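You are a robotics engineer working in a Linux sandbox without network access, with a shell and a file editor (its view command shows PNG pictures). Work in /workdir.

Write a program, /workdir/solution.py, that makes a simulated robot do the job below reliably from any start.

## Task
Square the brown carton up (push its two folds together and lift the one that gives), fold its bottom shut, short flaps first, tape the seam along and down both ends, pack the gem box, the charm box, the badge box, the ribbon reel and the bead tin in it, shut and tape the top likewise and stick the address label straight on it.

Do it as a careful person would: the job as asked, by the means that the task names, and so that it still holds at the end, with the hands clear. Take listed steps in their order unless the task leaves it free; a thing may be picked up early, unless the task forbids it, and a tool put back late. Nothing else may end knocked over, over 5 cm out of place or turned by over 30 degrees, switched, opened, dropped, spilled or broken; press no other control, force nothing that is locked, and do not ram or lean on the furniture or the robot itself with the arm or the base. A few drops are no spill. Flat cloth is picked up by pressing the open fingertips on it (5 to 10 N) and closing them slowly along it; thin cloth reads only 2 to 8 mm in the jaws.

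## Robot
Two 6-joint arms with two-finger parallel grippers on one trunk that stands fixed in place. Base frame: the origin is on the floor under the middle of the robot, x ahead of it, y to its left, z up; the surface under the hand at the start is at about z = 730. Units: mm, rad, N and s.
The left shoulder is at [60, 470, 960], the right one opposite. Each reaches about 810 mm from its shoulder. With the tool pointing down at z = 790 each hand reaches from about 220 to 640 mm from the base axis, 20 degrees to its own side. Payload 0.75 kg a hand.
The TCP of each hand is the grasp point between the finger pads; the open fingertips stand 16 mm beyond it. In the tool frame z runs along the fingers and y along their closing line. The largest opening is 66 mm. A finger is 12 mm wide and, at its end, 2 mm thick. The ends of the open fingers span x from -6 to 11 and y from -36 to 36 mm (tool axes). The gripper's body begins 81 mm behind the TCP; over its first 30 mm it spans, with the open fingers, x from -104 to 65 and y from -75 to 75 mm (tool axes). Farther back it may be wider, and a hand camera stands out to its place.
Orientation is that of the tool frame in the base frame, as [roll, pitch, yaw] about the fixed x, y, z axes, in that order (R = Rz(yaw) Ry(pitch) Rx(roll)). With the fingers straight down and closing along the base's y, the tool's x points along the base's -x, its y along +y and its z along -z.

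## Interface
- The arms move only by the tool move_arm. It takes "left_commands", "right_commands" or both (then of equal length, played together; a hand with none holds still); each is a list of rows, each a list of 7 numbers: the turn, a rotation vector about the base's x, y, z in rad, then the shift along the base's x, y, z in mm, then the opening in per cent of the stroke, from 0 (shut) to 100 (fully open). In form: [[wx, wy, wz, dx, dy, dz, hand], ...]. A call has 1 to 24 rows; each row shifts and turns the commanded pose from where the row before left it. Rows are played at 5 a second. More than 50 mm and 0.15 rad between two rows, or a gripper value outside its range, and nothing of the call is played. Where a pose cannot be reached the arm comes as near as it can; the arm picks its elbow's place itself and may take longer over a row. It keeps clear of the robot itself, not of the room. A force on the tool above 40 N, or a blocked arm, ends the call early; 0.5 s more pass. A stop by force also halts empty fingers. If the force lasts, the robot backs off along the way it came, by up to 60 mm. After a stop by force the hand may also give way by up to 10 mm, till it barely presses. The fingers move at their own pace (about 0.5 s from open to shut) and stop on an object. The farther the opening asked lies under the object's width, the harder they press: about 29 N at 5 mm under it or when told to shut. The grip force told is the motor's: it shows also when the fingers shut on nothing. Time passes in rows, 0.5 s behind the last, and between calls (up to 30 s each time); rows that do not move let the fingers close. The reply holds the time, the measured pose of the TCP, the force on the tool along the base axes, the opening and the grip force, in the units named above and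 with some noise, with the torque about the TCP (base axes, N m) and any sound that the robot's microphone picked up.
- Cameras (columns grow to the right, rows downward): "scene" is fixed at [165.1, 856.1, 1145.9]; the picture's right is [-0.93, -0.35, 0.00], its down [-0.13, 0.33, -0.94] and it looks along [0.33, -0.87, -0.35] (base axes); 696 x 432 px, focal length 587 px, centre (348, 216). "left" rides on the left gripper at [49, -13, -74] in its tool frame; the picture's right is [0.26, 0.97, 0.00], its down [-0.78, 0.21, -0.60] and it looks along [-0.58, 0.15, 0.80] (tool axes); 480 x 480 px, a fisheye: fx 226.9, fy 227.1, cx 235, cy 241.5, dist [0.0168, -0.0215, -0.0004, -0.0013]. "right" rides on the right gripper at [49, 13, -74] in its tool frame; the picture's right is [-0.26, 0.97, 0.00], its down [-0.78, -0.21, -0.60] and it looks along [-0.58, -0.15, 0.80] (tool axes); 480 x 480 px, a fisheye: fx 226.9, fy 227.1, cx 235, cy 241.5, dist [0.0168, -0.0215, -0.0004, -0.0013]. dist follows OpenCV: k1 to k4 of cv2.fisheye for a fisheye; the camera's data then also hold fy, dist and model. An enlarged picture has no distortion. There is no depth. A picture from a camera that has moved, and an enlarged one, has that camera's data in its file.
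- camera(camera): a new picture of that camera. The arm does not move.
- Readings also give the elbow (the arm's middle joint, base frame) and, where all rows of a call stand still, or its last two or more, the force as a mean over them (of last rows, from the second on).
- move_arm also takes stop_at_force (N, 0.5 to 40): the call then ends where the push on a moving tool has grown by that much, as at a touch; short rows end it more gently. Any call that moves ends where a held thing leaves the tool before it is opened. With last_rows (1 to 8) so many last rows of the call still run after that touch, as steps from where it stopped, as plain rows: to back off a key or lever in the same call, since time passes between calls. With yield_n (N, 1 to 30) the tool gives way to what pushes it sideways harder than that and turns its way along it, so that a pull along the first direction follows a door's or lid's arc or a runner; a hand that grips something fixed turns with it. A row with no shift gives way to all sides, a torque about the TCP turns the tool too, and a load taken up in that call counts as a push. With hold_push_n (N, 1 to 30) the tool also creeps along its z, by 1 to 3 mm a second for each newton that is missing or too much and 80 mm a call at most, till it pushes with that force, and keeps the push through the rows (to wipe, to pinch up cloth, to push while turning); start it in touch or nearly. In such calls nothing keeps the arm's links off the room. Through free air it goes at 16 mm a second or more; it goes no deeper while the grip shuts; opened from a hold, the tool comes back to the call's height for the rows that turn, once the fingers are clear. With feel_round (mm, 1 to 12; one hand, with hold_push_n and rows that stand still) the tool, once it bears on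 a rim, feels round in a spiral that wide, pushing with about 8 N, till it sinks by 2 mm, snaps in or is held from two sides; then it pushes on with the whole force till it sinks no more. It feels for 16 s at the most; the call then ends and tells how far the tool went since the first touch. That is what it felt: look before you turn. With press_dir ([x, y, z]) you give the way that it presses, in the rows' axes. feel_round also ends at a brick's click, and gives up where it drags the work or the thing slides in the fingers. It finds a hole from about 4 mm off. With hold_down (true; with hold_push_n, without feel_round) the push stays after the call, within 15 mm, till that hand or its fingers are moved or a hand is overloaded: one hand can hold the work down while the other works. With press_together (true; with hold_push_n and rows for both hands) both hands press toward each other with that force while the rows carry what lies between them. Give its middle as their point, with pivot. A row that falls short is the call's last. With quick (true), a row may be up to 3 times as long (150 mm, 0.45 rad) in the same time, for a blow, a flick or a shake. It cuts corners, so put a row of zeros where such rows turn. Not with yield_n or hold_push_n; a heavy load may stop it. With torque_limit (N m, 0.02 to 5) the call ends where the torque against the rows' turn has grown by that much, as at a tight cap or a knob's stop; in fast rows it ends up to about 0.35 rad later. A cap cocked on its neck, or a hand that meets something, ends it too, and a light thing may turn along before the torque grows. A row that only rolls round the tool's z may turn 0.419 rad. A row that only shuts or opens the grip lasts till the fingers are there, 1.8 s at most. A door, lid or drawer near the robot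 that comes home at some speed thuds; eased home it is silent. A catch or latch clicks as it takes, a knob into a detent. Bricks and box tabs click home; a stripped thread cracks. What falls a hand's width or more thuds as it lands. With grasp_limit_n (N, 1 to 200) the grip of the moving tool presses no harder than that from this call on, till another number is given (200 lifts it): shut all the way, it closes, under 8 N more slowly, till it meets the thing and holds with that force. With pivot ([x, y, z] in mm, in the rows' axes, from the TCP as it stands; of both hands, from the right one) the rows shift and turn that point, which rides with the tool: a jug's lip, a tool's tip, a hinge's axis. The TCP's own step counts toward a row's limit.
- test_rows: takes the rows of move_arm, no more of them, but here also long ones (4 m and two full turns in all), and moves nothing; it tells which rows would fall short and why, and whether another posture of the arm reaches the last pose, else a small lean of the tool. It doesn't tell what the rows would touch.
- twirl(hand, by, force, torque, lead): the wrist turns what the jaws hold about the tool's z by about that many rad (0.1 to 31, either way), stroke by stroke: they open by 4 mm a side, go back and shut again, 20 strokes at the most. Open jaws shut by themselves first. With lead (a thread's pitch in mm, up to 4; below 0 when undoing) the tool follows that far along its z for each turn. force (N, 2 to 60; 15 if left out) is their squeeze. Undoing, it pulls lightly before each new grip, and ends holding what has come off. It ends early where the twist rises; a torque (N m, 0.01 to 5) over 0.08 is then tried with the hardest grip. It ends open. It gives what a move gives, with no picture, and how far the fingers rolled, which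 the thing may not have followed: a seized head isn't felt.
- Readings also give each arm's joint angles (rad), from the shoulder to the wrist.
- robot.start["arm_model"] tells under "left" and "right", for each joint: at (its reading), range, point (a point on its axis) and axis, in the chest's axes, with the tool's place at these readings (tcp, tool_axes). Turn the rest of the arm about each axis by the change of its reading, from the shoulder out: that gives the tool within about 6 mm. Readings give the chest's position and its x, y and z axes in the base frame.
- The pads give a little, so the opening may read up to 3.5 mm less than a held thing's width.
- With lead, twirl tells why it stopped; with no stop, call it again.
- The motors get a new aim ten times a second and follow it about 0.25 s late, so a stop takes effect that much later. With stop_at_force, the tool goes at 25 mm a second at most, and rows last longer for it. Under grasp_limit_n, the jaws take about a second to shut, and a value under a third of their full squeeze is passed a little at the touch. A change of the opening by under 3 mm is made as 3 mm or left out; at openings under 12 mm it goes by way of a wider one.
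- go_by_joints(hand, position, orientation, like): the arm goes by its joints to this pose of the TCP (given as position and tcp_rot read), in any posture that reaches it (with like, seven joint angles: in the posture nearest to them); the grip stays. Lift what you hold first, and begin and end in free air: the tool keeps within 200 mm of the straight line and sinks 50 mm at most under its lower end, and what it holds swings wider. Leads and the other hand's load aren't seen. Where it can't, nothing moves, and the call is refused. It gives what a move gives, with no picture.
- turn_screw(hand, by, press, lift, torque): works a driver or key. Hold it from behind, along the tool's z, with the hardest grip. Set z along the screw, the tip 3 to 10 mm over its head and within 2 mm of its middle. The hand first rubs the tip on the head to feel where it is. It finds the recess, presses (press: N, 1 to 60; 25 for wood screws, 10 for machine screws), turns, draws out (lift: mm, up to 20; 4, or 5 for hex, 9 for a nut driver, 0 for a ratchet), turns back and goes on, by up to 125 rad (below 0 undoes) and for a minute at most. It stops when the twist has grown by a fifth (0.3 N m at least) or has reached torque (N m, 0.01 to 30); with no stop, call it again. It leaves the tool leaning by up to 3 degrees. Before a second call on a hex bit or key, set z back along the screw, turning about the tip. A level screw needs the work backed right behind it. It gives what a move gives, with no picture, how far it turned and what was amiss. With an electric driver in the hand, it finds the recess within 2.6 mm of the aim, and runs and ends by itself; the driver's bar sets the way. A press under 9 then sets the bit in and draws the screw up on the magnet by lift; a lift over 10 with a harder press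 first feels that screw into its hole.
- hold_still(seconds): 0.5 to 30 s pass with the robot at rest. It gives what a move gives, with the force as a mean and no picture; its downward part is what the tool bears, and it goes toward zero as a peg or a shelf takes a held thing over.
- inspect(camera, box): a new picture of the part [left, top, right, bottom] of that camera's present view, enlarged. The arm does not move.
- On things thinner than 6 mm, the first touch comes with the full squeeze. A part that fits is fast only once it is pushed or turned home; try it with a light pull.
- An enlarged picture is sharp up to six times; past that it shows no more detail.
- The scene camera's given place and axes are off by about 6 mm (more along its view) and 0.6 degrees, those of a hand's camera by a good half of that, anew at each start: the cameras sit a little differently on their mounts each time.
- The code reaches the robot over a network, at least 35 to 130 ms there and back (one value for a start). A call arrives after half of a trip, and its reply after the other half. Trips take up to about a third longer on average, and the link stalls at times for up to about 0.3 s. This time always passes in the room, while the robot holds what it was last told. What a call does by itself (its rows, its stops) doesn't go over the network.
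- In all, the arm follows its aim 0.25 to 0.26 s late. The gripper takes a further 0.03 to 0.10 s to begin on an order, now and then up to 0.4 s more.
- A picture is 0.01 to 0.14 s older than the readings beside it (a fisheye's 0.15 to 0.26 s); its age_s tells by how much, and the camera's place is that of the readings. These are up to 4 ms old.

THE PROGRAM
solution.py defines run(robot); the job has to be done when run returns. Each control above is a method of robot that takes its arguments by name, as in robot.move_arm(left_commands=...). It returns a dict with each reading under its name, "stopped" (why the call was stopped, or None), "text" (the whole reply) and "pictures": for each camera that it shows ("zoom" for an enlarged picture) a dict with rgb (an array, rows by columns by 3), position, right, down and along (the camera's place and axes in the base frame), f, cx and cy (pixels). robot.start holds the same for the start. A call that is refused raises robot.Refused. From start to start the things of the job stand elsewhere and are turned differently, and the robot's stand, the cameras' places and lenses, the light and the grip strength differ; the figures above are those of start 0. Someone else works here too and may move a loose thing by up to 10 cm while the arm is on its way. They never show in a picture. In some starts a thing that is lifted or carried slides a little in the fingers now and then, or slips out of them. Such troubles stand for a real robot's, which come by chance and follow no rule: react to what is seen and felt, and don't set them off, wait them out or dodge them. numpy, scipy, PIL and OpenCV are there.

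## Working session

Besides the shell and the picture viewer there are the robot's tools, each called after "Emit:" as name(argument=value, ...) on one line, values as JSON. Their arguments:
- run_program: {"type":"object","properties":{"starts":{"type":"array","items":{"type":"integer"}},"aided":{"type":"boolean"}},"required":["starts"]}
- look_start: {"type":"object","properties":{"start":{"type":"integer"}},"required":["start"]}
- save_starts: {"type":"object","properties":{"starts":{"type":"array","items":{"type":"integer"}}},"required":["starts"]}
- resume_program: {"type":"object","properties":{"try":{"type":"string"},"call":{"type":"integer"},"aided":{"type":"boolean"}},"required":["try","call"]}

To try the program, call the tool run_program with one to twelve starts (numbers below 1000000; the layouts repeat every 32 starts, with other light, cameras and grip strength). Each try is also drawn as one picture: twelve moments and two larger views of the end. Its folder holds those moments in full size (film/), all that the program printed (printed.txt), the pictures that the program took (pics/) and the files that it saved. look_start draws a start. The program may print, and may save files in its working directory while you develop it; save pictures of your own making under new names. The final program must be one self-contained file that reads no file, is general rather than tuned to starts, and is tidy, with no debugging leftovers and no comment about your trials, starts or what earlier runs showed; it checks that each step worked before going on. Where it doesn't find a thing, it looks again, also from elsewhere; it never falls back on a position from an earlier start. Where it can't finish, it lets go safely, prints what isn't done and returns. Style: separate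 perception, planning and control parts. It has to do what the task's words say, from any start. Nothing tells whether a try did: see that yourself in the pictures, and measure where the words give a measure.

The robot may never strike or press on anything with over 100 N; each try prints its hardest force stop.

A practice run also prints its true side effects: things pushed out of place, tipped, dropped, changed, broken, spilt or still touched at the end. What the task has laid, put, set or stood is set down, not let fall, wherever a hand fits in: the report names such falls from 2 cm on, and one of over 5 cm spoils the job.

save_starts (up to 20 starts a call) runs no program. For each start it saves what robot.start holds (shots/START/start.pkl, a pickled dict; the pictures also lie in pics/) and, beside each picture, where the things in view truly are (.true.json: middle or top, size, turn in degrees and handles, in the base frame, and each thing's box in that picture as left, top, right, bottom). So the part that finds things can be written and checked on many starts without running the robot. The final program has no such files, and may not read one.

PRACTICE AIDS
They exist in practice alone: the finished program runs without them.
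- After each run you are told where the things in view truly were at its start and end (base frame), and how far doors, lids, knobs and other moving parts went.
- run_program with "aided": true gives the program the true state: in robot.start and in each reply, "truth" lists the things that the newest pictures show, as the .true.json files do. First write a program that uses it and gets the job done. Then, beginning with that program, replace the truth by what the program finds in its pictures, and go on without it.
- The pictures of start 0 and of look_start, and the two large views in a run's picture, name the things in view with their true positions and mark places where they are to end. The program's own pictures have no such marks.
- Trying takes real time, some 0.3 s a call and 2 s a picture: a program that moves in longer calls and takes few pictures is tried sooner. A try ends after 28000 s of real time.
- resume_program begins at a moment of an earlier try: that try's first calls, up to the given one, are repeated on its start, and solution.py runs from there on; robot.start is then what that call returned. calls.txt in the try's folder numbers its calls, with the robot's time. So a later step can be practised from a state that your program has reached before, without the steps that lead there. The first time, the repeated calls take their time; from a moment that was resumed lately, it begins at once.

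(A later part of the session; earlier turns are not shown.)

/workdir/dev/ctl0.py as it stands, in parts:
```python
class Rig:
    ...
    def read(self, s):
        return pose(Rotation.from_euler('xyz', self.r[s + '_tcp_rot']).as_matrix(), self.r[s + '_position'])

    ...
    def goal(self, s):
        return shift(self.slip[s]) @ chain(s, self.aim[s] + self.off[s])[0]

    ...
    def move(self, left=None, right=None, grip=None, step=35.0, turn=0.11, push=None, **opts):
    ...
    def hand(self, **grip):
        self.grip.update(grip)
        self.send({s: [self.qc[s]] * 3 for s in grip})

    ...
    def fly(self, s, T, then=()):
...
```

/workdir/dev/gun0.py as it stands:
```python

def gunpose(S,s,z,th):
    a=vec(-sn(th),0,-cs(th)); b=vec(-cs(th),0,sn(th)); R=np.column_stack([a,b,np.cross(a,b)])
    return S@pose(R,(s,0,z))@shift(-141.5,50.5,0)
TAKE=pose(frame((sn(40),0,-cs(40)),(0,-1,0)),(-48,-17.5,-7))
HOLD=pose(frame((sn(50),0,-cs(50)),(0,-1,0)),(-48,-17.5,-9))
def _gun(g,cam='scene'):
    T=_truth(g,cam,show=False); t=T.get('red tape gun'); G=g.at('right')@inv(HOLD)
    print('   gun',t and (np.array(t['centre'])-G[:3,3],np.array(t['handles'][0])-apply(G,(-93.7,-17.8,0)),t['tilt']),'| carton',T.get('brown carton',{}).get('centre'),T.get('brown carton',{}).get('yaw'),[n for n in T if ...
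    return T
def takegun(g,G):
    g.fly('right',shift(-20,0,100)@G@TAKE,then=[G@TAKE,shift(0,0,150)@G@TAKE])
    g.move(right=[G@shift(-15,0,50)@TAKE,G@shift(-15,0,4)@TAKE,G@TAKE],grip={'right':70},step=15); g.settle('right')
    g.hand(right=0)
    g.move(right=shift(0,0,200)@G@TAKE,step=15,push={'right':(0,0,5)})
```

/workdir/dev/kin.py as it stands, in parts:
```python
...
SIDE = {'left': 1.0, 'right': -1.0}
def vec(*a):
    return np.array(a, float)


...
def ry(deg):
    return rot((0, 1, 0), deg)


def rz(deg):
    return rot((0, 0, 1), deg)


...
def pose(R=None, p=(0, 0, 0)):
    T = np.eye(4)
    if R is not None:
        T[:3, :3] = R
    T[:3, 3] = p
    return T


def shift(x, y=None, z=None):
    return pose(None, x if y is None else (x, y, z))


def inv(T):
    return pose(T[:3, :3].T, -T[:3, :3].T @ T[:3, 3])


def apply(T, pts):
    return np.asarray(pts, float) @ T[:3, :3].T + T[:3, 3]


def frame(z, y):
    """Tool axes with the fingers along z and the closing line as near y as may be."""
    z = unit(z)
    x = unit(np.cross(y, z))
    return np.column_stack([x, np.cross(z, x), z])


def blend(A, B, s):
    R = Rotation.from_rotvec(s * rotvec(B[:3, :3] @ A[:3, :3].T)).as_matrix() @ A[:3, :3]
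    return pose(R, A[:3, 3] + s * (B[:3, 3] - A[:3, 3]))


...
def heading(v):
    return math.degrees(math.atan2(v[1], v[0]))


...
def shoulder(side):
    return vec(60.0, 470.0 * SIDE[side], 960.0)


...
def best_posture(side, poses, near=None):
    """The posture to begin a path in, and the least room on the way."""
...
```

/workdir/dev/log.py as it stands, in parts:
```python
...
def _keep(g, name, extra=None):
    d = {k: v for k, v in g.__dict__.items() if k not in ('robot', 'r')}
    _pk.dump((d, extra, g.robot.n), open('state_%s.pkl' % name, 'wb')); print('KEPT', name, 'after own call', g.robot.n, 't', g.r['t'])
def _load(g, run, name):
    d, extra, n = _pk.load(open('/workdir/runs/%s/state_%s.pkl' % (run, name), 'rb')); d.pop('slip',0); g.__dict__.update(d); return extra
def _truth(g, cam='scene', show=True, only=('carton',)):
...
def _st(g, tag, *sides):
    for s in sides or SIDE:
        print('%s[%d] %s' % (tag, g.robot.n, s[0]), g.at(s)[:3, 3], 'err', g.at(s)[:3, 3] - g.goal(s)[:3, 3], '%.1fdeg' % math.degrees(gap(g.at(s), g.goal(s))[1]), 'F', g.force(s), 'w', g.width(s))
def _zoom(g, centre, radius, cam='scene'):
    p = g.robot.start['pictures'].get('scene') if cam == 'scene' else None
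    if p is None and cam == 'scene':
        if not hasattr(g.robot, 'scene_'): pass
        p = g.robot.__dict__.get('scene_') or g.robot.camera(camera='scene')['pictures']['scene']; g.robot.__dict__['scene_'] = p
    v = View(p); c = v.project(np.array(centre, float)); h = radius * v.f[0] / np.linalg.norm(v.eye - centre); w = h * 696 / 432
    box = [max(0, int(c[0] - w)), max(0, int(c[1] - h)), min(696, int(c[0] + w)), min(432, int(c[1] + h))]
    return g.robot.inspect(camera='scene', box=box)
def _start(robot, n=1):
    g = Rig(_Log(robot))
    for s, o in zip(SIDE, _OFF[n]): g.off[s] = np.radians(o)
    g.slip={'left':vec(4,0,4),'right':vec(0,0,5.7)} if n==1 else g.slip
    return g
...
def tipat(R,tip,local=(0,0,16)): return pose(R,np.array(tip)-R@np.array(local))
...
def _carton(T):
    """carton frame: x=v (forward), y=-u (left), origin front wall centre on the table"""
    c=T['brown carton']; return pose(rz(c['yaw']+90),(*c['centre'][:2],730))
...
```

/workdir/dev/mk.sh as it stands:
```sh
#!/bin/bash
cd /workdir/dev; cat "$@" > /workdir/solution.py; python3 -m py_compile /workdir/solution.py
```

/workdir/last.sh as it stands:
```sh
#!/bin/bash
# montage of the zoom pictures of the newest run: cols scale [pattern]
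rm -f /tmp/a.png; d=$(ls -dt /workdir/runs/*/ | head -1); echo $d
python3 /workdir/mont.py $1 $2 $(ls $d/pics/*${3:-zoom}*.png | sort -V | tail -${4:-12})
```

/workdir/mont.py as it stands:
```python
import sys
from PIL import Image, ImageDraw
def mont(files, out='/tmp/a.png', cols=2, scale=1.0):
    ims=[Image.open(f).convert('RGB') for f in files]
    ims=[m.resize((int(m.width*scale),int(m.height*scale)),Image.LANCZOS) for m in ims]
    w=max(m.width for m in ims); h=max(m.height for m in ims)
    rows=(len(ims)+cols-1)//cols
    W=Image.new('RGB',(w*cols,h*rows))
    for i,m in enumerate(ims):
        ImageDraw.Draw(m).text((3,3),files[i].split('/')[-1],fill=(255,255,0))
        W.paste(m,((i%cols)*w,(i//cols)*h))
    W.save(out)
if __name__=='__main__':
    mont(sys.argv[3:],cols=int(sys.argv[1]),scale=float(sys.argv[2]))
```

View /tmp/a.png

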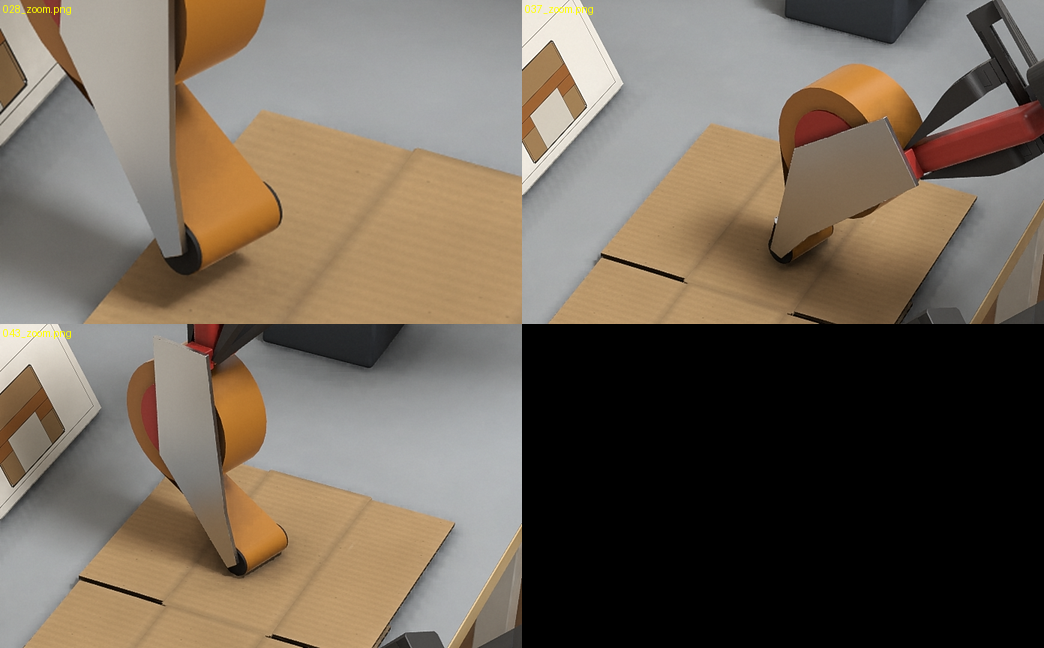

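```bash
cd /workdir/dev; cat > t12.py <<'E'
exec(open('util.py').read())
sn=lambda a: math.sin(math.radians(a)); cs=lambda a: math.cos(math.radians(a))
exec(open('gun0.py').read())
for ga in (50,):
  H=pose(frame((sn(ga),0,-cs(ga)),(0,-1,0)),(-48,-17.5,-9))
  for xc,yc in ((400,0),(440,0),(440,-40),(440,-80),(480,0),(480,-40),(480,-80),(480,-120)):
    for top in (897,825):
      out=[]
      for psi in (0,15,30,45,60,75,90):
        S=pose(rz(180-psi),(xc,yc,top))
        P=[gunpose(S,*p)@H for p in ((-126,-50,0),(-126,12,0),(0,12,30),(126,12,55),(126,-50,55),(126,-50,20))]
        r=[np.linalg.norm(T[:3,3]-200*T[:3,2]-shoulder('right')) for T in P]
        q,l=best_posture('right',P); out.append('%5.2f(%d,%d)'%(l,r[1],r[3]))
      print(xc,yc,top,*out)
E
python3 t12.py
```

```text
400 0 897 -9.00(675,393) -9.00(630,490)  0.32(584,588) -9.00(543,682) -9.00(509,766) -9.00(487,840) -9.00(480,902)
400 0 825 -9.00(648,367)  0.12(600,470)  0.28(552,572) -9.00(508,667) -9.00(471,754) -9.00(447,829) -9.00(439,891)
440 0 897 -9.00(705,390) -9.00(660,487) -9.00(614,586) -9.00(570,682) -9.00(534,770) -9.00(509,847) -9.00(499,912)
440 0 825 -9.00(679,364) -9.00(631,466)  0.29(583,569) -9.00(537,667) -9.00(499,757) -9.00(472,836) -9.00(461,902)
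440 -40 897 -9.00(687,355) -9.00(642,450)  0.20(596,548) -9.00(552,643) -9.00(515,731) -9.00(488,809) -9.00(475,875)
440 -40 825 -9.00(659,326) -9.00(612,427)  0.45(564,530) -9.00(518,628) -9.00(478,717) -9.00(449,797) -9.00(435,864)
440 -80 897 -9.00(669,320) -9.00(626,413)  0.42(581,510) -0.06(537,605) -9.00(498,693) -9.00(469,771) -9.00(454,838)
440 -80 825 -9.00(641,288)  0.21(596,388)  0.47(548,491)  0.20(501,588) -9.00(460,678) -9.00(428,758) -9.00(411,826)
480 0 897 -9.00(736,391) -9.00(691,486) -9.00(644,586) -9.00(600,684) -9.00(562,775) -9.00(534,856) -9.00(521,925)
480 0 825 -9.00(711,366) -9.00(664,466) -9.00(615,569) -9.00(568,670) -9.00(528,762) -9.00(499,844) -9.00(485,914)
480 -40 897 -9.00(718,356) -9.00(674,449) -9.00(627,548) -9.00(583,646) -9.00(544,737) -9.00(514,818) -9.00(498,888)
480 -40 825 -9.00(692,327) -9.00(646,427)  0.18(597,530) -9.00(550,630) -9.00(509,723) -9.00(477,806) -9.00(460,877)
480 -80 897 -9.00(702,322) -9.00(658,412) -9.00(613,511) -9.00(568,607) -9.00(528,698) -9.00(496,780) -9.00(478,851)
480 -80 825 -9.00(675,290) -9.00(630,388)  0.41(582,491)  0.18(534,591) -9.00(492,684) -9.00(458,768) -9.00(438,839)
480 -120 897 -9.00(688,289) -9.00(645,377)  0.11(600,473)  0.46(555,569) -9.00(514,660) -9.00(481,743) -9.00(460,815)
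480 -120 825 -9.00(660,253) -9.00(616,349)  0.40(569,452)  0.37(521,552) -9.00(477,645) -9.00(441,730) -9.00(418,802)
```

```bash
cd /workdir/dev; cat > act2.py <<'E'

def tumble(K0,K1,ext,clear=15,n=13):
    corners=np.array([(x,y,z) for x in ext for y in (-114,114) for z in (-78.5,78.5)])
    path=[]
    for t in np.linspace(0,1,n):
        K=blend(K0,K1,t); K[2,3]+=730-apply(K,corners)[:,2].min()+clear; path.append(K)
    return [K0]+path+[K1]
def flapgrip(al,sg,y=40): return pose(frame((cs(al),-sn(al),0),(0,0,sg)),(-103,y,76.5))
E
cat > t13.py <<'E'
exec(open('util.py').read())
sn=lambda a: math.sin(math.radians(a)); cs=lambda a: math.cos(math.radians(a))
exec(open('act2.py').read())
for x0,y0 in ((485,40),(485,140),(500,-10)):
 for yaw,xc,yc in ((60,430,-50),(45,460,0)):
  for sg in (1,-1):
    P=tumble(shift(x0,y0,808.5),pose(rz(yaw)@ry(90),(xc,yc,851)),(-121,121))
    print(x0,y0,yaw,sg,['%5.2f'%best_posture('left',[P[0]@flapgrip(al,sg)@shift(0,0,-50)]+[K@flapgrip(al,sg) for K in P])[1] for al in (0,15,30,45,60)])
E
python3 t13.py
```

```text
485 40 60 1 ['-9.00', ' 0.54', ' 0.51', ' 0.41', ' 0.31']
485 40 60 -1 ['-9.00', ' 0.24', ' 0.42', ' 0.41', ' 0.31']
485 40 45 1 ['-9.00', ' 0.54', ' 0.48', ' 0.07', '-0.04']
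485 40 45 -1 ['-9.00', '-0.11', '-0.13', '-0.22', '-0.23']
485 140 60 1 ['-9.00', ' 0.59', ' 0.29', ' 0.18', ' 0.27']
485 140 60 -1 ['-9.00', ' 0.24', ' 0.29', ' 0.18', ' 0.27']
485 140 45 1 ['-9.00', ' 0.59', ' 0.29', '-0.25', '-0.03']
485 140 45 -1 ['-9.00', '-0.11', '-0.13', '-0.22', '-0.03']
500 -10 60 1 ['-9.00', ' 0.46', ' 0.52', ' 0.42', ' 0.31']
500 -10 60 -1 ['-9.00', ' 0.23', ' 0.41', ' 0.42', ' 0.31']
500 -10 45 1 ['-9.00', ' 0.46', ' 0.51', ' 0.13', '-0.04']
500 -10 45 -1 ['-9.00', '-0.11', '-0.13', '-0.22', '-0.33']
```

```bash
cd /workdir/dev; cat >> act2.py <<'E'
def _S(T,sign=1):
    """standing frame: x along the seam toward the left end, z up, origin on the table"""
    c=T['brown carton']; yaw=c['yaw']; p=np.array(c['centre'])
    t=vec(cs(yaw),sn(yaw),0); t*=np.sign(t@vec(-0.6,0.8,0)); h=vec(t[1],-t[0],0)
    return pose(rz(heading(t)),(*(p+sign*h*76.5)[:2],730))
def _fl(g,tag,cams=('scene',)):
    T={}
    for cam in cams: T.update(_truth(g,cam,show=False))
    c=T.get('brown carton',{})
    print(tag,'[%d]'%g.robot.n,c.get('centre'),c.get('yaw'),c.get('tilt'),' '.join('%s=%.0f'%(''.join(w[0] for w in n.split()[2:]).upper(),t['now']) for n,t in sorted(T.items()) if 'now' in t))
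    return T
E
cat > e14.py <<'E'
def run(robot):
    g=_start(robot); _load(g,'029_start1','squared'); g.slip['right']=vec(0,6,5.7)
    T=_truth(g); K0=_carton(T)@shift(0,0,78.5)
    H=flapgrip(25,1)
    g.move(right=shift(-30,-130,80)@g.goal('right'))
    g.move(shift(-25,0,50)@g.goal('left'))
    g.move([K0@H@shift(0,0,-50)],grip={'left':60}); g.move(K0@H,step=15); g.hand(left=0); _st(g,'grip','left')
    P=tumble(K0,pose(rz(55)@ry(90),(430,-60,851)),(-121,121))
    g.move([K@H for K in P[1:-1]],step=20); _fl(g,'air'); _zoom(g,(440,-30,860),200)
    g.move(shift(0,0,-3)@P[-1]@H,step=6); _fl(g,'down'); g.hand(left=60); g.move(shift(0,0,90)@g.goal('left'))
    T=_fl(g,'stood',('left','scene')); _zoom(g,(440,-30,860),200); print(_S(T))
    _keep(g,'stood')
E
./mk.sh kin.py cam.py ctl0.py log.py gun0.py act2.py e14.py
```

```text
(no output)
```

Emit:
resume_program(try="029_start1", call=37, aided=true)

```text
start 1: the program ran to its end; ended at 83 s after 17 calls; force stops 0; side effects: none; picture: runs/038_start1/film.png
truly, at the start (base frame, mm): brown carton middle [460.0, 80.0, 732.0], turned -90.0 degrees; gem box middle [380.0, 421.0, 744.0], turned -55.0 degrees; brown carton inside top [420.0, 80.0, 808.0], turned -90.0 degrees; charm box middle [486.0, 463.0, 745.0], turned 130.0 degrees; badge box middle [359.0, 238.0, 742.0], turned -20.0 degrees; ribbon reel middle [455.0, 284.0, 744.0], turned 162.0 degrees; bead tin middle [622.0, 427.0, 743.0], turned 68.0 degrees; address label middle [515.0, -440.0, 805.0], turned -90.0 degrees; brown carton back bottom flap middle [376.0, -70.0, 741.0], turned to 0.0 degrees (shut 90.0, open 0.0); brown carton back wall middle [460.0, -70.0, 741.0], turned to 178.0 degrees (shut 90.0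, open 0.0); brown carton front bottom flap middle [376.0, 80.0, 732.0], turned to 0.0 degrees (shut 90.0, open 0.0); brown carton left bottom flap middle [380.0, 115.0, 738.0], turned to 0.0 degrees (shut 90.0, open 0.0); brown carton left wall middle [460.0, 115.0, 738.0], turned to 2.0 degrees (shut 90.0, open 0.0); brown carton back top flap middle [544.0, -70.0, 741.0], turned to 0.0 degrees (shut 90.0, open 0.0); brown carton front top flap middle [544.0, 80.0, 732.0], turned to 0.0 degrees (shut 90.0, open 0.0); brown carton left top flap middle [540.0, 115.0, 738.0], turned to 0.0 degrees (shut 90.0, open 0.0)
truly, at the end (base frame, mm): brown carton middle [385.0, -117.0, 851.0], turned -34.0 degrees; gem box middle [380.0, 421.0, 744.0], turned -55.0 degrees; brown carton inside top [428.0, -53.0, 891.0], turned -34.0 degrees; charm box middle [486.0, 463.0, 745.0], turned 130.0 degrees; badge box middle [359.0, 238.0, 742.0], turned -20.0 degrees; ribbon reel middle [455.0, 284.0, 744.0], turned 162.0 degrees; bead tin middle [622.0, 427.0, 743.0], turned 68.0 degrees; address label middle [515.0, -440.0, 805.0], turned -90.0 degrees; brown carton back bottom flap middle [483.0, 2.0, 935.0], turned to 0.0 degrees (shut 90.0, open 0.0); brown carton left bottom flap middle [342.0, 6.0, 931.0], turned to 0.5 degrees (shut 90.0, open 0.0); brown carton front bottom flap middle [385.0, -117.0, 935.0], turned to 0.0 degrees (shut 90.0, open 0.0); brown carton back wall middle [483.0, 2.0, 851.0], turned to 95.3 degrees (shut 90.0, open 0.0); brown carton right bottom flap middle [525.0, -120.0, 931.0], turned to 1.5 degrees (shut 90.0, open 0.0); brown carton left wall middle [342.0, 6.0, 851.0], turned to 84.7 degrees (shut 90.0, open 0.0); brown carton right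 wall middle [526.0, -121.0, 851.0], turned to 84.7 degrees (shut 90.0, open 0.0); brown carton back top flap middle [483.0, 2.0, 768.0], turned to -0.0 degrees (shut 90.0, open 0.0)
truly, parts that move: brown carton back bottom flap turns from 90 (shut) to 0 (open) degrees: 0 at the start, -1.6 to 1.2 on the way, 0 at the end; brown carton back wall turns from 90 (shut) to 0 (open) degrees: 178 at the start, 92 to 178 on the way, 95.3 at the end; brown carton front bottom flap turns from 90 (shut) to 0 (open) degrees: 0 at the start, -0.1 to 0 on the way, 0 at the end; brown carton left bottom flap turns from 90 (shut) to 0 (open) degrees: 0 at the start, 0 to 0.5 on the way, 0.5 at the end; brown carton left wall turns from 90 (shut) to 0 (open) degrees: 2 at the start, 2 to 88 on the way, 84.7 at the end; brown carton back top flap turns from 90 (shut) to 0 (open) degrees: 0 at the start, 0 to 0 on the way, -0 at the end; brown carton front top flap turns from 90 (shut) to 0 (open) degrees: 0 at the start, 0 to 0 on the way, 0 at the end; brown carton left top flap turns from 90 (shut) to 0 (open) degrees: 0 at the start, 0 to 0 on the way, -0 at the end
  truth[1]: brown carton [487.  40. 732.] yaw -87.0 tilt 0; BBF=0 FBF=-0 RBF=2 LBF=0 BW=92 RW=88 LW=88
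grip[6] l [381.1  74.2 882.9] err [-0.9 -0.3 -2.1] 0.4deg F [-3.4  4.3  5.7] w 2.6
air [9] [386.0, -115.0, 855.0] -34.0 88 BBF=-2 BTF=0 BW=95 FBF=0 LBF=0 LW=85 RBF=2 RW=85
down [12] [385.0, -117.0, 851.0] -34.0 90 BBF=0 BTF=-0 BW=95 FBF=0 LBF=0 LW=85 RBF=2 RW=85
stood [16] [385.0, -117.0, 851.0] -34.0 90 BBF=0 BTF=-0 BW=95 FBF=0 LBF=0 LW=85 RBF=2 RW=85
[[ -0.8  -0.6   0.  427.8]
 [  0.6  -0.8   0.  -53.6]
 [  0.    0.    1.  730. ]
 [  0.    0.    0.    1. ]]
KEPT stood after own call 17 t 82.3
```

```bash
cd /workdir; ./last.sh 2 0.75 zoom 2
```

```text
/workdir/runs/038_start1/
```

View /tmp/a.png

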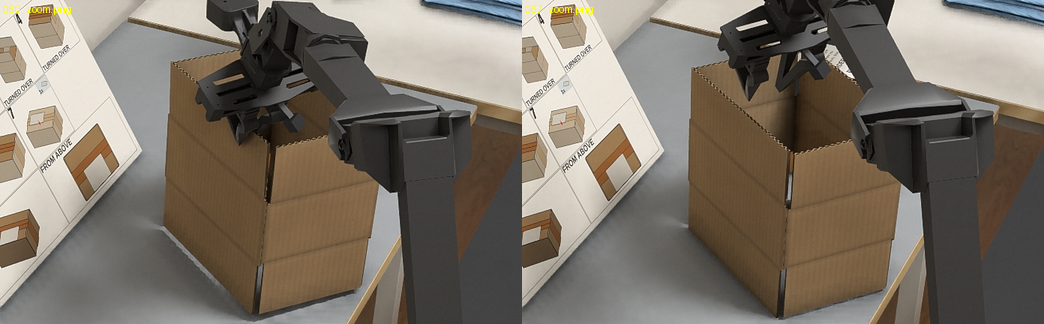

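```bash
cd /workdir/dev
cat > e15.py <<'E'
def run(robot):
    g=_start(robot); _load(g,'038_start1','stood'); g.slip['right']=vec(0,6,5.7)
    S=pose(rz(146),(434,-57.5,730))
    def F(side,b,r=55,out=0,up=0):
        s=SIDE[side]; R=frame((0,-sn(20),-cs(20)),(1,0,0)) if s<0 else frame((0,0,-1),(-1,0,0))
        return S@tipat(R,(s*(112+out-r*sn(b)+3.5*cs(b)),-20 if s<0 else 0,163+up+r*cs(b)+3.5*sn(b)),(1.5,0,16))
    both=lambda *a,**k:[F(s,*a,**k) for s in SIDE]
    path=lambda bs,**k:[[F(s,b,**k) for b in bs] for s in SIDE]
    g.move(shift(0,0,10)@g.goal('left'),grip={'left':0})
    for s in SIDE: g.fly(s,F(s,0,out=25,up=70),then=[F(s,0,out=25),F(s,90),F(s,130)])
    g.move(*both(0,out=25),grip={'left':0,'right':0}); _fl(g,'pre')
    last=0
    for b in (20,50,90,125):
        g.move(*path(np.linspace(last,b,6)),step=8); last=b; _st(g,'b%d'%b); _fl(g,'  at'); _zoom(g,(434,-57,900),130)
    g.robot.hold_still(seconds=3)
    g.move(*path(np.linspace(125,30,8)),step=15); _fl(g,'rest'); g.robot.hold_still(seconds=5); _fl(g,'rest'); _zoom(g,(434,-57,900),130)
    _keep(g,'short')
E
./mk.sh kin.py cam.py ctl0.py log.py gun0.py act2.py e15.py; tail -2 ../runs/038_start1/calls.txt | cut -c1-100
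```

```text
53 82.6 s camera
54 82.7 s inspect
```

Emit:
resume_program(try="038_start1", call=54, aided=true)

```text
start 1: the program crashed; ended at 96 s after 9 calls; force stops 0; side effects: oc carton left bottom is still touched; oc carton right bottom is still touched; picture: runs/039_start1/film.png
truly, at the start (base frame, mm): brown carton middle [460.0, 80.0, 732.0], turned -90.0 degrees; gem box middle [380.0, 421.0, 744.0], turned -55.0 degrees; brown carton inside top [420.0, 80.0, 808.0], turned -90.0 degrees; charm box middle [486.0, 463.0, 745.0], turned 130.0 degrees; badge box middle [359.0, 238.0, 742.0], turned -20.0 degrees; ribbon reel middle [455.0, 284.0, 744.0], turned 162.0 degrees; bead tin middle [622.0, 427.0, 743.0], turned 68.0 degrees; address label middle [515.0, -440.0, 805.0], turned -90.0 degrees; brown carton back bottom flap middle [376.0, -70.0, 741.0], turned to 0.0 degrees (shut 90.0, open 0.0); brown carton back wall middle [460.0, -70.0, 741.0], turned to 178.0 degrees (shut 90.0, open 0.0); brown carton front bottom flap middle [376.0, 80.0, 732.0], turned to 0.0 degrees (shut 90.0, open 0.0); brown carton left bottom flap middle [380.0, 115.0, 738.0], turned to 0.0 degrees (shut 90.0, open 0.0); brown carton left wall middle [460.0, 115.0, 738.0], turned to 2.0 degrees (shut 90.0, open 0.0); brown carton back top flap middle [544.0, -70.0, 741.0], turned to 0.0 degrees (shut 90.0, open 0.0); brown carton front top flap middle [544.0, 80.0, 732.0], turned to 0.0 degrees (shut 90.0, open 0.0); brown carton left top flap middle [540.0, 115.0, 738.0], turned to 0.0 degrees (shut 90.0, open 0.0)
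truly, at the end (base frame, mm): brown carton middle [381.0, -116.0, 851.0], turned -34.0 degrees; gem box middle [380.0, 421.0, 744.0], turned -55.0 degrees; brown carton inside top [424.0, -53.0, 891.0], turned -34.0 degrees; charm box middle [486.0, 463.0, 745.0], turned 130.0 degrees; badge box middle [359.0, 238.0, 742.0], turned -20.0 degrees; ribbon reel middle [455.0, 284.0, 744.0], turned 162.0 degrees; bead tin middle [622.0, 427.0, 743.0], turned 68.0 degrees; address label middle [515.0, -440.0, 805.0], turned -90.0 degrees; brown carton left bottom flap middle [346.0, -1.0, 930.0], turned to 13.7 degrees (shut 90.0, open 0.0); brown carton right bottom flap middle [518.0, -117.0, 931.0], turned to 11.6 degrees (shut 90.0, open 0.0); brown carton left wall middle [339.0, 5.0, 851.0], turned to 82.8 degrees (shut 90.0, open 0.0); brown carton right wall middle [524.0, -122.0, 851.0], turned to 82.8 degrees (shut 90.0, open 0.0); brown carton back bottom flap middle [482.0, -1.0, 935.0], turned to 0.0 degrees (shut 90.0, open 0.0); brown carton front bottom flap middle [381.0, -116.0, 935.0], turned to 0.0 degrees (shut 90.0, open 0.0); brown carton back wall middle [482.0, -1.0, 851.0], turned to 97.2 degrees (shut 90.0, open 0.0); brown carton left top flap middle [339.0, 5.0, 772.0], turned to -0.0 degrees (shut 90.0, open 0.0)
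truly, parts that move: brown carton back bottom flap turns from 90 (shut) to 0 (open) degrees: 0 at the start, -1.4 to 1.2 on the way, 0 at the end; brown carton back wall turns from 90 (shut) to 0 (open) degrees: 178 at the start, 92 to 178 on the way, 97.2 at the end; brown carton front bottom flap turns from 90 (shut) to 0 (open) degrees: 0 at the start, -0.1 to 0 on the way, 0 at the end; brown carton left bottom flap turns from 90 (shut) to 0 (open) degrees: 0 at the start, 0 to 13.7 on the way, 13.7 at the end; brown carton left wall turns from 90 (shut) to 0 (open) degrees: 2 at the start, 2 to 88 on the way, 82.8 at the end; brown carton back top flap turns from 90 (shut) to 0 (open) degrees: 0 at the start, 0 to 0 on the way, -0 at the end; brown carton front top flap turns from 90 (shut) to 0 (open) degrees: 0 at the start, 0 to 0 on the way, 0 at the end; brown carton left top flap turns from 90 (shut) to 0 (open) degrees: 0 at the start, 0 to 0 on the way, -0 at the end
TIGHT left -9.0 [ 1.1  0.6  0.8 -0.   1.8 -1.1]
pre [5] [382.0, -114.0, 851.0] -34.0 90 BBF=0 BW=97 FBF=0 LBF=0 LW=83 RBF=2 RTF=-0 RW=83
b20[6] l [345.5  -6.5 961.8] err [-7.6 -1.7 -0.1] 0.8deg F [-14.   19.4  -3.7] w 0.0
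b20[6] r [ 532.1 -108.7  961.6] err [  9.2 -10.5   0.2] 1.0deg F [17.9  7.8  1.9] w 0.0
  at [7] [381.0, -116.0, 851.0] -34.0 90 BBF=0 BW=97 FBF=0 LBF=14 LTF=-0 LW=83 RBF=12 RW=83
Traceback (most recent call last):
  File "solution.py", line 525, in run
    g.move(*path(np.linspace(last,b,6)),step=8); last=b; _st(g,'b%d'%b); _fl(g,'  at'); _zoom(g,(434,-57,900),130)
    ~~~~~~^^^^^^^^^^^^^^^^^^^^^^^^^^^^^^^^^^^^^
  File "solution.py", line 324, in move
    if nq is None: raise RuntimeError('out of reach %s %s' % (s, T[:3, 3]))
                   ^^^^^^^^^^^^^^^^^^^^^^^^^^^^^^^^^^^^^^^^^^^^^^^^^^^^^^^^
RuntimeError: out of reach left [373.4 -18.4 947. ]
```

```bash
cd /workdir; ./last.sh 3 0.75 zoom 5
```

```text
/workdir/runs/039_start1/
```

View /tmp/a.png

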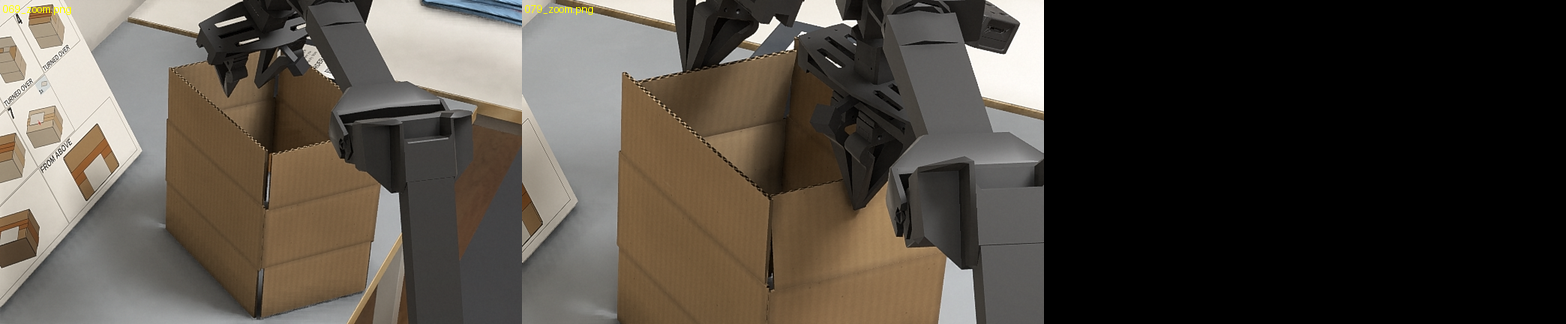

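```bash
cd /workdir/dev; python3 - <<'E'
s=open('e15.py').read()
s=s.replace("else frame((0,0,-1),(-1,0,0))","else frame((-sn(15),sn(15),-cs(20)),(-1,0,0))").replace("-20 if s<0 else 0","-20 if s<0 else 15")
s=s.replace("step=8); last=b","step=8,push={s:S[:3,:3]@vec(-SIDE[s]*cs(b),0,-sn(b))*4 for s in SIDE}); last=b")
open('e15.py','w').write(s)
E
./mk.sh kin.py cam.py ctl0.py log.py gun0.py act2.py e15.py
```

```text
(no output)
```

Emit:
resume_program(try="038_start1", call=54, aided=true)

```text
start 1: the program ran to its end; ended at 114 s after 24 calls; force stops 0; side effects: none; picture: runs/040_start1/film.png
truly, at the start (base frame, mm): brown carton middle [460.0, 80.0, 732.0], turned -90.0 degrees; gem box middle [380.0, 421.0, 744.0], turned -55.0 degrees; brown carton inside top [420.0, 80.0, 808.0], turned -90.0 degrees; charm box middle [486.0, 463.0, 745.0], turned 130.0 degrees; badge box middle [359.0, 238.0, 742.0], turned -20.0 degrees; ribbon reel middle [455.0, 284.0, 744.0], turned 162.0 degrees; bead tin middle [622.0, 427.0, 743.0], turned 68.0 degrees; address label middle [515.0, -440.0, 805.0], turned -90.0 degrees; brown carton back bottom flap middle [376.0, -70.0, 741.0], turned to 0.0 degrees (shut 90.0, open 0.0); brown carton back wall middle [460.0, -70.0, 741.0], turned to 178.0 degrees (shut 90.0, open 0.0); brown carton front bottom flap middle [376.0, 80.0, 732.0], turned to 0.0 degrees (shut 90.0, open 0.0); brown carton left bottom flap middle [380.0, 115.0, 738.0], turned to 0.0 degrees (shut 90.0, open 0.0); brown carton left wall middle [460.0, 115.0, 738.0], turned to 2.0 degrees (shut 90.0, open 0.0); brown carton back top flap middle [544.0, -70.0, 741.0], turned to 0.0 degrees (shut 90.0, open 0.0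); brown carton front top flap middle [544.0, 80.0, 732.0], turned to 0.0 degrees (shut 90.0, open 0.0); brown carton left top flap middle [540.0, 115.0, 738.0], turned to 0.0 degrees (shut 90.0, open 0.0)
truly, at the end (base frame, mm): brown carton middle [385.0, -121.0, 851.0], turned -35.0 degrees; gem box middle [380.0, 421.0, 744.0], turned -55.0 degrees; brown carton inside top [429.0, -58.0, 891.0], turned -35.0 degrees; charm box middle [486.0, 463.0, 745.0], turned 130.0 degrees; badge box middle [359.0, 238.0, 742.0], turned -20.0 degrees; ribbon reel middle [455.0, 284.0, 744.0], turned 162.0 degrees; bead tin middle [622.0, 427.0, 743.0], turned 68.0 degrees; address label middle [515.0, -440.0, 805.0], turned -90.0 degrees; brown carton left bottom flap middle [369.0, -16.0, 903.0], turned to 74.5 degrees (shut 90.0, open 0.0); brown carton right bottom flap middle [492.0, -102.0, 903.0], turned to 74.8 degrees (shut 90.0, open 0.0); brown carton left wall middle [339.0, 6.0, 851.0], turned to 88.6 degrees (shut 90.0, open 0.0); brown carton back bottom flap middle [476.0, 3.0, 935.0], turned to 0.0 degrees (shut 90.0, open 0.0); brown carton right wall middle [522.0, -123.0, 851.0], turned to 88.6 degrees (shut 90.0, open 0.0); brown carton front bottom flap middle [385.0, -121.0, 935.0], turned to 0.0 degrees (shut 90.0, open 0.0); brown carton back wall middle [476.0, 3.0, 851.0], turned to 91.4 degrees (shut 90.0, open 0.0); brown carton left top flap middle [339.0, 6.0, 772.0], turned to -0.0 degrees (shut 90.0, open 0.0)
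truly, parts that move: brown carton back bottom flap turns from 90 (shut) to 0 (open) degrees: 0 at the start, 0 to 0 on the way, 0 at the end; brown carton back wall turns from 90 (shut) to 0 (open) degrees: 178 at the start, 91.4 to 178 on the way, 91.4 at the end; brown carton front bottom flap turns from 90 (shut) to 0 (open) degrees: 0 at the start, 0 to 0 on the way, 0 at the end; brown carton left bottom flap turns from 90 (shut) to 0 (open) degrees: 0 at the start, 0 to 128.9 on the way, 74.5 at the end; brown carton left wall turns from 90 (shut) to 0 (open) degrees: 2 at the start, 2 to 88.6 on the way, 88.6 at the end; brown carton back top flap turns from 90 (shut) to 0 (open) degrees: 0 at the start, 0 to 0 on the way, -0 at the end; brown carton front top flap turns from 90 (shut) to 0 (open) degrees: 0 at the start, 0 to 0 on the way, 0 at the end; brown carton left top flap turns from 90 (shut) to 0 (open) degrees: 0 at the start, 0 to 0 on the way, -0 at the end
pre [5] [382.0, -114.0, 851.0] -34.0 90 BBF=0 BW=97 FBF=0 LBF=0 LW=83 RBF=2 RTF=-0 RW=83
b20[6] l [341.9 -11.  960.1] err [-1.8  0.5 -1.1] 0.5deg F [-12.7  13.3   0.1] w 0.0
b20[6] r [520.1 -96.6 957.5] err [-2.8  1.6 -3.9] 0.7deg F [18.   8.6  0.6] w 0.0
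  at [7] [386.0, -119.0, 851.0] -34.0 90 BBF=0 BW=92 FBF=0 LBF=14 LTF=-0 LW=88 RBF=24 RW=88
b50[10] l [360.8 -25.1 947.4] err [-3.1  0.   1.1] 0.4deg F [-10.2  10.7   2.2] w 0.0
b50[10] r [504.4 -88.8 946.8] err [ 1.7 -4.1  0.2] 0.3deg F [13.1  4.6  2.7] w 0.0
  at [11] [385.0, -120.0, 851.0] -35.0 90 BBF=0 BW=92 FBF=0 LBF=44 LTF=-0 LW=88 RBF=46 RW=88
b90[13] l [373.9 -33.7 911.2] err [-2.5 -0.1 -0.6] 0.4deg F [-5.1  6.3  4.2] w 0.0
b90[13] r [491.3 -79.9 911.6] err [ 1.1 -3.8 -0.4] 0.4deg F [2.2 0.4 5.8] w 0.0
  at [14] [385.0, -120.0, 851.0] -35.0 90 BBF=0 BW=92 FBF=0 LBF=91 LTF=-0 LW=88 RBF=89 RW=88
b125[16] l [367.2 -28.7 879.1] err [-2.6  0.4 -0.5] 0.5deg F [ 10.2 -13.2   0.9] w 0.0
b125[16] r [498.4 -85.6 879.9] err [ 1.7 -5.   0. ] 0.4deg F [-0.3  2.7  5.5] w 0.0
  at [17] [386.0, -120.0, 851.0] -35.0 90 BBF=0 BW=92 FBF=0 LBF=129 LTF=-0 LW=88 RBF=128 RW=88
rest [21] [385.0, -121.0, 851.0] -35.0 90 BBF=0 BW=91 FBF=0 LBF=74 LTF=-0 LW=89 RBF=75 RW=89
rest [23] [385.0, -121.0, 851.0] -35.0 90 BBF=0 BW=91 FBF=0 LBF=74 LTF=-0 LW=89 RBF=75 RW=89
KEPT short after own call 24 t 107.5
```

```bash
cd /workdir; ./last.sh 3 0.75 zoom 5
```

```text
/workdir/runs/040_start1/
```

View /tmp/a.png

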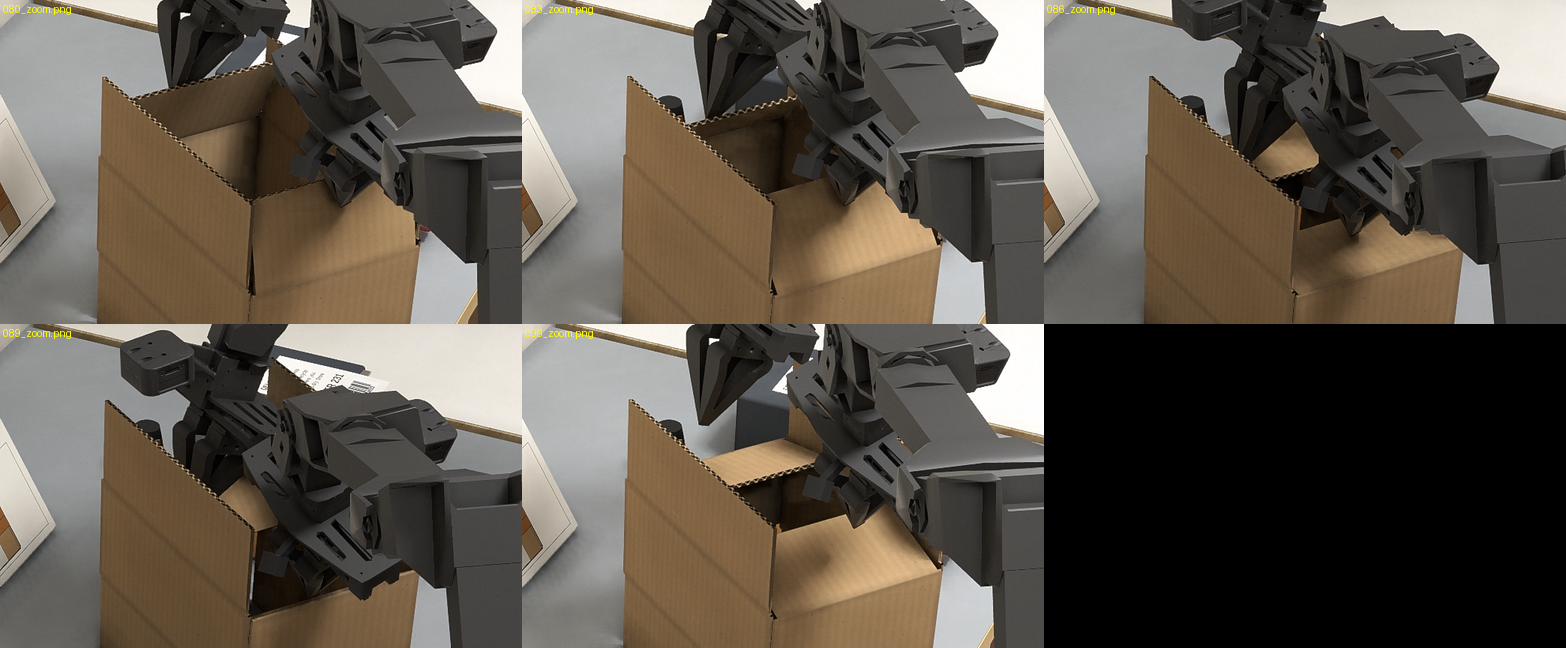

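```bash
cd /workdir/dev
cat > e16.py <<'E'
def run(robot):
    g=_start(robot); _load(g,'040_start1','short'); g.slip['right']=vec(0,6,5.7)
    S=pose(rz(145),(430.5,-59,730))
    RL=frame((-sn(45),0,-cs(45)),(0,-1,0))
    def F(side,b,r=55,out=0,up=0):
        s=-SIDE[side]; R=frame((0,-sn(35),-cs(35)),(1,0,0)) if s>0 else RL
        return S@tipat(R,(-10 if s>0 else 40,s*(76.5+out-r*sn(b)+3.5*cs(b)),167+up+r*cs(b)+3.5*sn(b)),(1.5,0,16))
    both=lambda *a,**k:[F(s,*a,**k) for s in SIDE]
    path=lambda bs,**k:[[F(s,b,**k) for b in bs] for s in SIDE]
    g.move(*[shift(0,0,60)@g.goal(s) for s in SIDE])
    for s in ('right','left'): g.fly(s,F(s,0,out=25,up=70),then=[F(s,0,out=25),F(s,90)]); print(g.q(s))
    g.move(*both(0,out=25)); _fl(g,'pre')
    last=0
    for b in (20,50,70,90):
        g.move(*path(np.linspace(last,b,6)),step=8,push={s:S[:3,:3]@vec(0,SIDE[s]*cs(b),-sn(b))*5 for s in SIDE}); last=b; _st(g,'b%d'%b); _fl(g,'  at'); _zoom(g,(434,-57,880),150)
    g.robot.hold_still(seconds=3)
    H=lambda z: S@tipat(RL,(50,0,170.5+z),(1.5,0,16))
    g.move(F('left',90,up=10),push={'left':(0,0,-3)}); g.move(H(10),grip={'left':75},push={'left':(0,0,-3)},step=5); g.move(H(-1),push={'left':(0,0,-10)},step=5); _st(g,'hold'); _fl(g,'  at')
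    g.move(right=S@shift(0,40,100)@inv(S)@g.goal('right')); _st(g,'hold','left'); _fl(g,'  at'); _zoom(g,(434,-57,880),150)
    _keep(g,'long')
E
./mk.sh kin.py cam.py ctl0.py log.py gun0.py act2.py e16.py; tail -1 ../runs/040_start1/calls.txt | cut -c1-100
```

```text
78 113.5 s inspect
```

Emit:
resume_program(try="040_start1", call=78, aided=true)

```text
start 1: the program ran to its end; ended at 140 s after 26 calls; force stops 2, the hardest at 41 N; side effects: oc carton front bottom is still touched; picture: runs/041_start1/film.png
truly, at the start (base frame, mm): brown carton middle [460.0, 80.0, 732.0], turned -90.0 degrees; gem box middle [380.0, 421.0, 744.0], turned -55.0 degrees; brown carton inside top [420.0, 80.0, 808.0], turned -90.0 degrees; charm box middle [486.0, 463.0, 745.0], turned 130.0 degrees; badge box middle [359.0, 238.0, 742.0], turned -20.0 degrees; ribbon reel middle [455.0, 284.0, 744.0], turned 162.0 degrees; bead tin middle [622.0, 427.0, 743.0], turned 68.0 degrees; address label middle [515.0, -440.0, 805.0], turned -90.0 degrees; brown carton back bottom flap middle [376.0, -70.0, 741.0], turned to 0.0 degrees (shut 90.0, open 0.0); brown carton back wall middle [460.0, -70.0, 741.0], turned to 178.0 degrees (shut 90.0, open 0.0); brown carton front bottom flap middle [376.0, 80.0, 732.0], turned to 0.0 degrees (shut 90.0, open 0.0); brown carton left bottom flap middle [380.0, 115.0, 738.0], turned to 0.0 degrees (shut 90.0, open 0.0); brown carton left wall middle [460.0, 115.0, 738.0], turned to 2.0 degrees (shut 90.0, open 0.0); brown carton back top flap middle [544.0, -70.0, 741.0], turned to 0.0 degrees (shut 90.0, open 0.0); brown carton front top flap middle [544.0, 80.0, 732.0], turned to 0.0 degrees (shut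 90.0, open 0.0); brown carton left top flap middle [540.0, 115.0, 738.0], turned to 0.0 degrees (shut 90.0, open 0.0)
truly, at the end (base frame, mm): brown carton middle [425.0, -147.0, 900.0], turned 45.0 degrees; gem box middle [380.0, 421.0, 744.0], turned -55.0 degrees; brown carton inside top [389.0, -111.0, 830.0], turned 45.0 degrees; charm box middle [486.0, 463.0, 745.0], turned 130.0 degrees; badge box middle [359.0, 238.0, 742.0], turned -20.0 degrees; ribbon reel middle [455.0, 284.0, 744.0], turned 162.0 degrees; bead tin middle [622.0, 427.0, 743.0], turned 68.0 degrees; address label middle [515.0, -440.0, 805.0], turned -90.0 degrees; brown carton front bottom flap middle [366.0, -88.0, 914.0], turned to -1.6 degrees (shut 90.0, open 0.0); brown carton right bottom flap middle [435.0, -46.0, 831.0], turned to 73.6 degrees (shut 90.0, open 0.0); brown carton right wall middle [498.0, -57.0, 824.0], turned to 87.4 degrees (shut 90.0, open 0.0); brown carton back bottom flap middle [355.0, -67.0, 761.0], turned to 0.2 degrees (shut 90.0, open 0.0); brown carton left bottom flap middle [329.0, -153.0, 834.0], turned to 73.3 degrees (shut 90.0, open 0.0); brown carton front top flap middle [483.0, -205.0, 887.0], turned to 1.3 degrees (shut 90.0, open 0.0); brown carton back wall middle [413.0, -126.0, 748.0], turned to 92.6 degrees (shut 90.0, open 0.0); brown carton left wall middle [340.0, -215.0, 824.0], turned to 87.4 degrees (shut 90.0, open 0.0)
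truly, parts that move: brown carton back bottom flap turns from 90 (shut) to 0 (open) degrees: 0 at the start, 0 to 11.1 on the way, 0.2 at the end; brown carton back wall turns from 90 (shut) to 0 (open) degrees: 178 at the start, 90 to 178 on the way, 92.6 at the end; brown carton front bottom flap turns from 90 (shut) to 0 (open) degrees: 0 at the start, -1.7 to 11.3 on the way, -1.6 at the end; brown carton left bottom flap turns from 90 (shut) to 0 (open) degrees: 0 at the start, 0 to 128.9 on the way, 73.3 at the end; brown carton left wall turns from 90 (shut) to 0 (open) degrees: 2 at the start, 2 to 90 on the way, 87.4 at the end; brown carton back top flap turns from 90 (shut) to 0 (open) degrees: 0 at the start, -4.8 to 0 on the way, -4.8 at the end; brown carton front top flap turns from 90 (shut) to 0 (open) degrees: 0 at the start, -2.5 to 1.3 on the way, 1.3 at the end; brown carton left top flap turns from 90 (shut) to 0 (open) degrees: 0 at the start, 0 to 0 on the way, -0 at the end
[ 0.7 -0.1  1.9  0.3  0.7 -0.4]
[ 0.9  0.3  1.5 -0.4  0.6  0.4]
pre [5] [385.0, -121.0, 851.0] -35.0 90 BBF=0 BW=91 FBF=0 FTF=1 LBF=74 LW=89 RBF=75 RW=89
b20[6] l [420.8  18.9 963.1] err [-3.6 -0.9  0.9] 0.3deg F [-3.9 18.5  3. ] w 0.0
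b20[6] r [ 400.7 -128.   959.3] err [ 1.6 -6.8 -4.6] 1.1deg F [ -9.7 -14.6  -0.7] w 0.0
  at [7] [431.0, -134.0, 851.0] -15.0 90 BBF=10 BW=90 FBF=10 FTF=0 LBF=74 LW=90 RBF=75 RW=90
b50[10] l [433.   20.2 962.6] err [22.7 20.3 15.1] 3.5deg F [-7.3 30.5 15.2] w 0.0
b50[10] r [ 427.6 -130.1  942.1] err [ 14.4 -28.8  -6.9] 3.3deg F [-14.7 -27.9   6.2] w 0.0
  at [11] [452.0, -131.0, 851.0] -11.0 90 BBF=11 BW=90 FBF=11 FTF=-2 LBF=75 LW=90 RBF=75 RW=90
STOP stopped in row 6 (left hand): the force on the tool passed its limit at 40 N (the readings are from after the stop); the commanded pose is now the measured one []
b70[13] l [438.1  22.  962. ] err [0. 0. 0.] 0.0deg F [-1.1  3.2 -0.2] w 0.0
b70[13] r [ 436.8 -135.1  928.3] err [0. 0. 0.] 0.0deg F [ 6.2  2.6 -1. ] w 0.0
  at [14] [459.0, -130.0, 851.0] -11.0 90 BBF=10 BW=90 FBF=4 FTF=-2 LBF=75 LW=90 RBF=76 RW=90
STOP stopped in row 12 (left hand): the force on the tool passed its limit at 41 N (the readings are from after the stop); the commanded pose is now the measured one []
b90[16] l [448.5  25.8 961.5] err [0. 0. 0.] 0.0deg F [-2.6  4.   0.2] w 0.0
b90[16] r [ 448.6 -130.7  930.1] err [0. 0. 0.] 0.0deg F [-0.5 -1.4  0.4] w 0.0
  at [17] [474.0, -126.0, 851.0] -9.0 90 BBF=10 BW=90 FBF=4 FTF=-2 LBF=74 LW=90 RBF=76 RW=90
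hold[22] l [430.1  11.  934.4] err [48.9 35.5 22.5] 6.9deg F [ 5.9 11.6 21.4] w 45.6
hold[22] r [ 469.3 -158.3  929.6] err [ 20.7 -27.6  -0.5] 3.3deg F [  5.  -11.3   2.5] w 0.0
  at [23] [495.0, -151.0, 852.0] 9.0 90 BBF=11 BTF=-5 BW=90 FBF=11 FTF=1 LBF=75 LW=90 RBF=76
hold[24] l [375.8 -21.5 904.7] err [-5.4  3.  -7.2] 1.3deg F [-1.4  2.9  2.7] w 49.5
  at [25] [467.0, -191.0, 926.0] 39.0 147 BBF=0 BW=92 FBF=0 FTF=1 LBF=74 LW=88 RBF=74 RW=88
KEPT long after own call 26 t 140.2
```

```bash
cd /workdir; ./last.sh 3 0.75 zoom 5
```

```text
/workdir/runs/041_start1/
```

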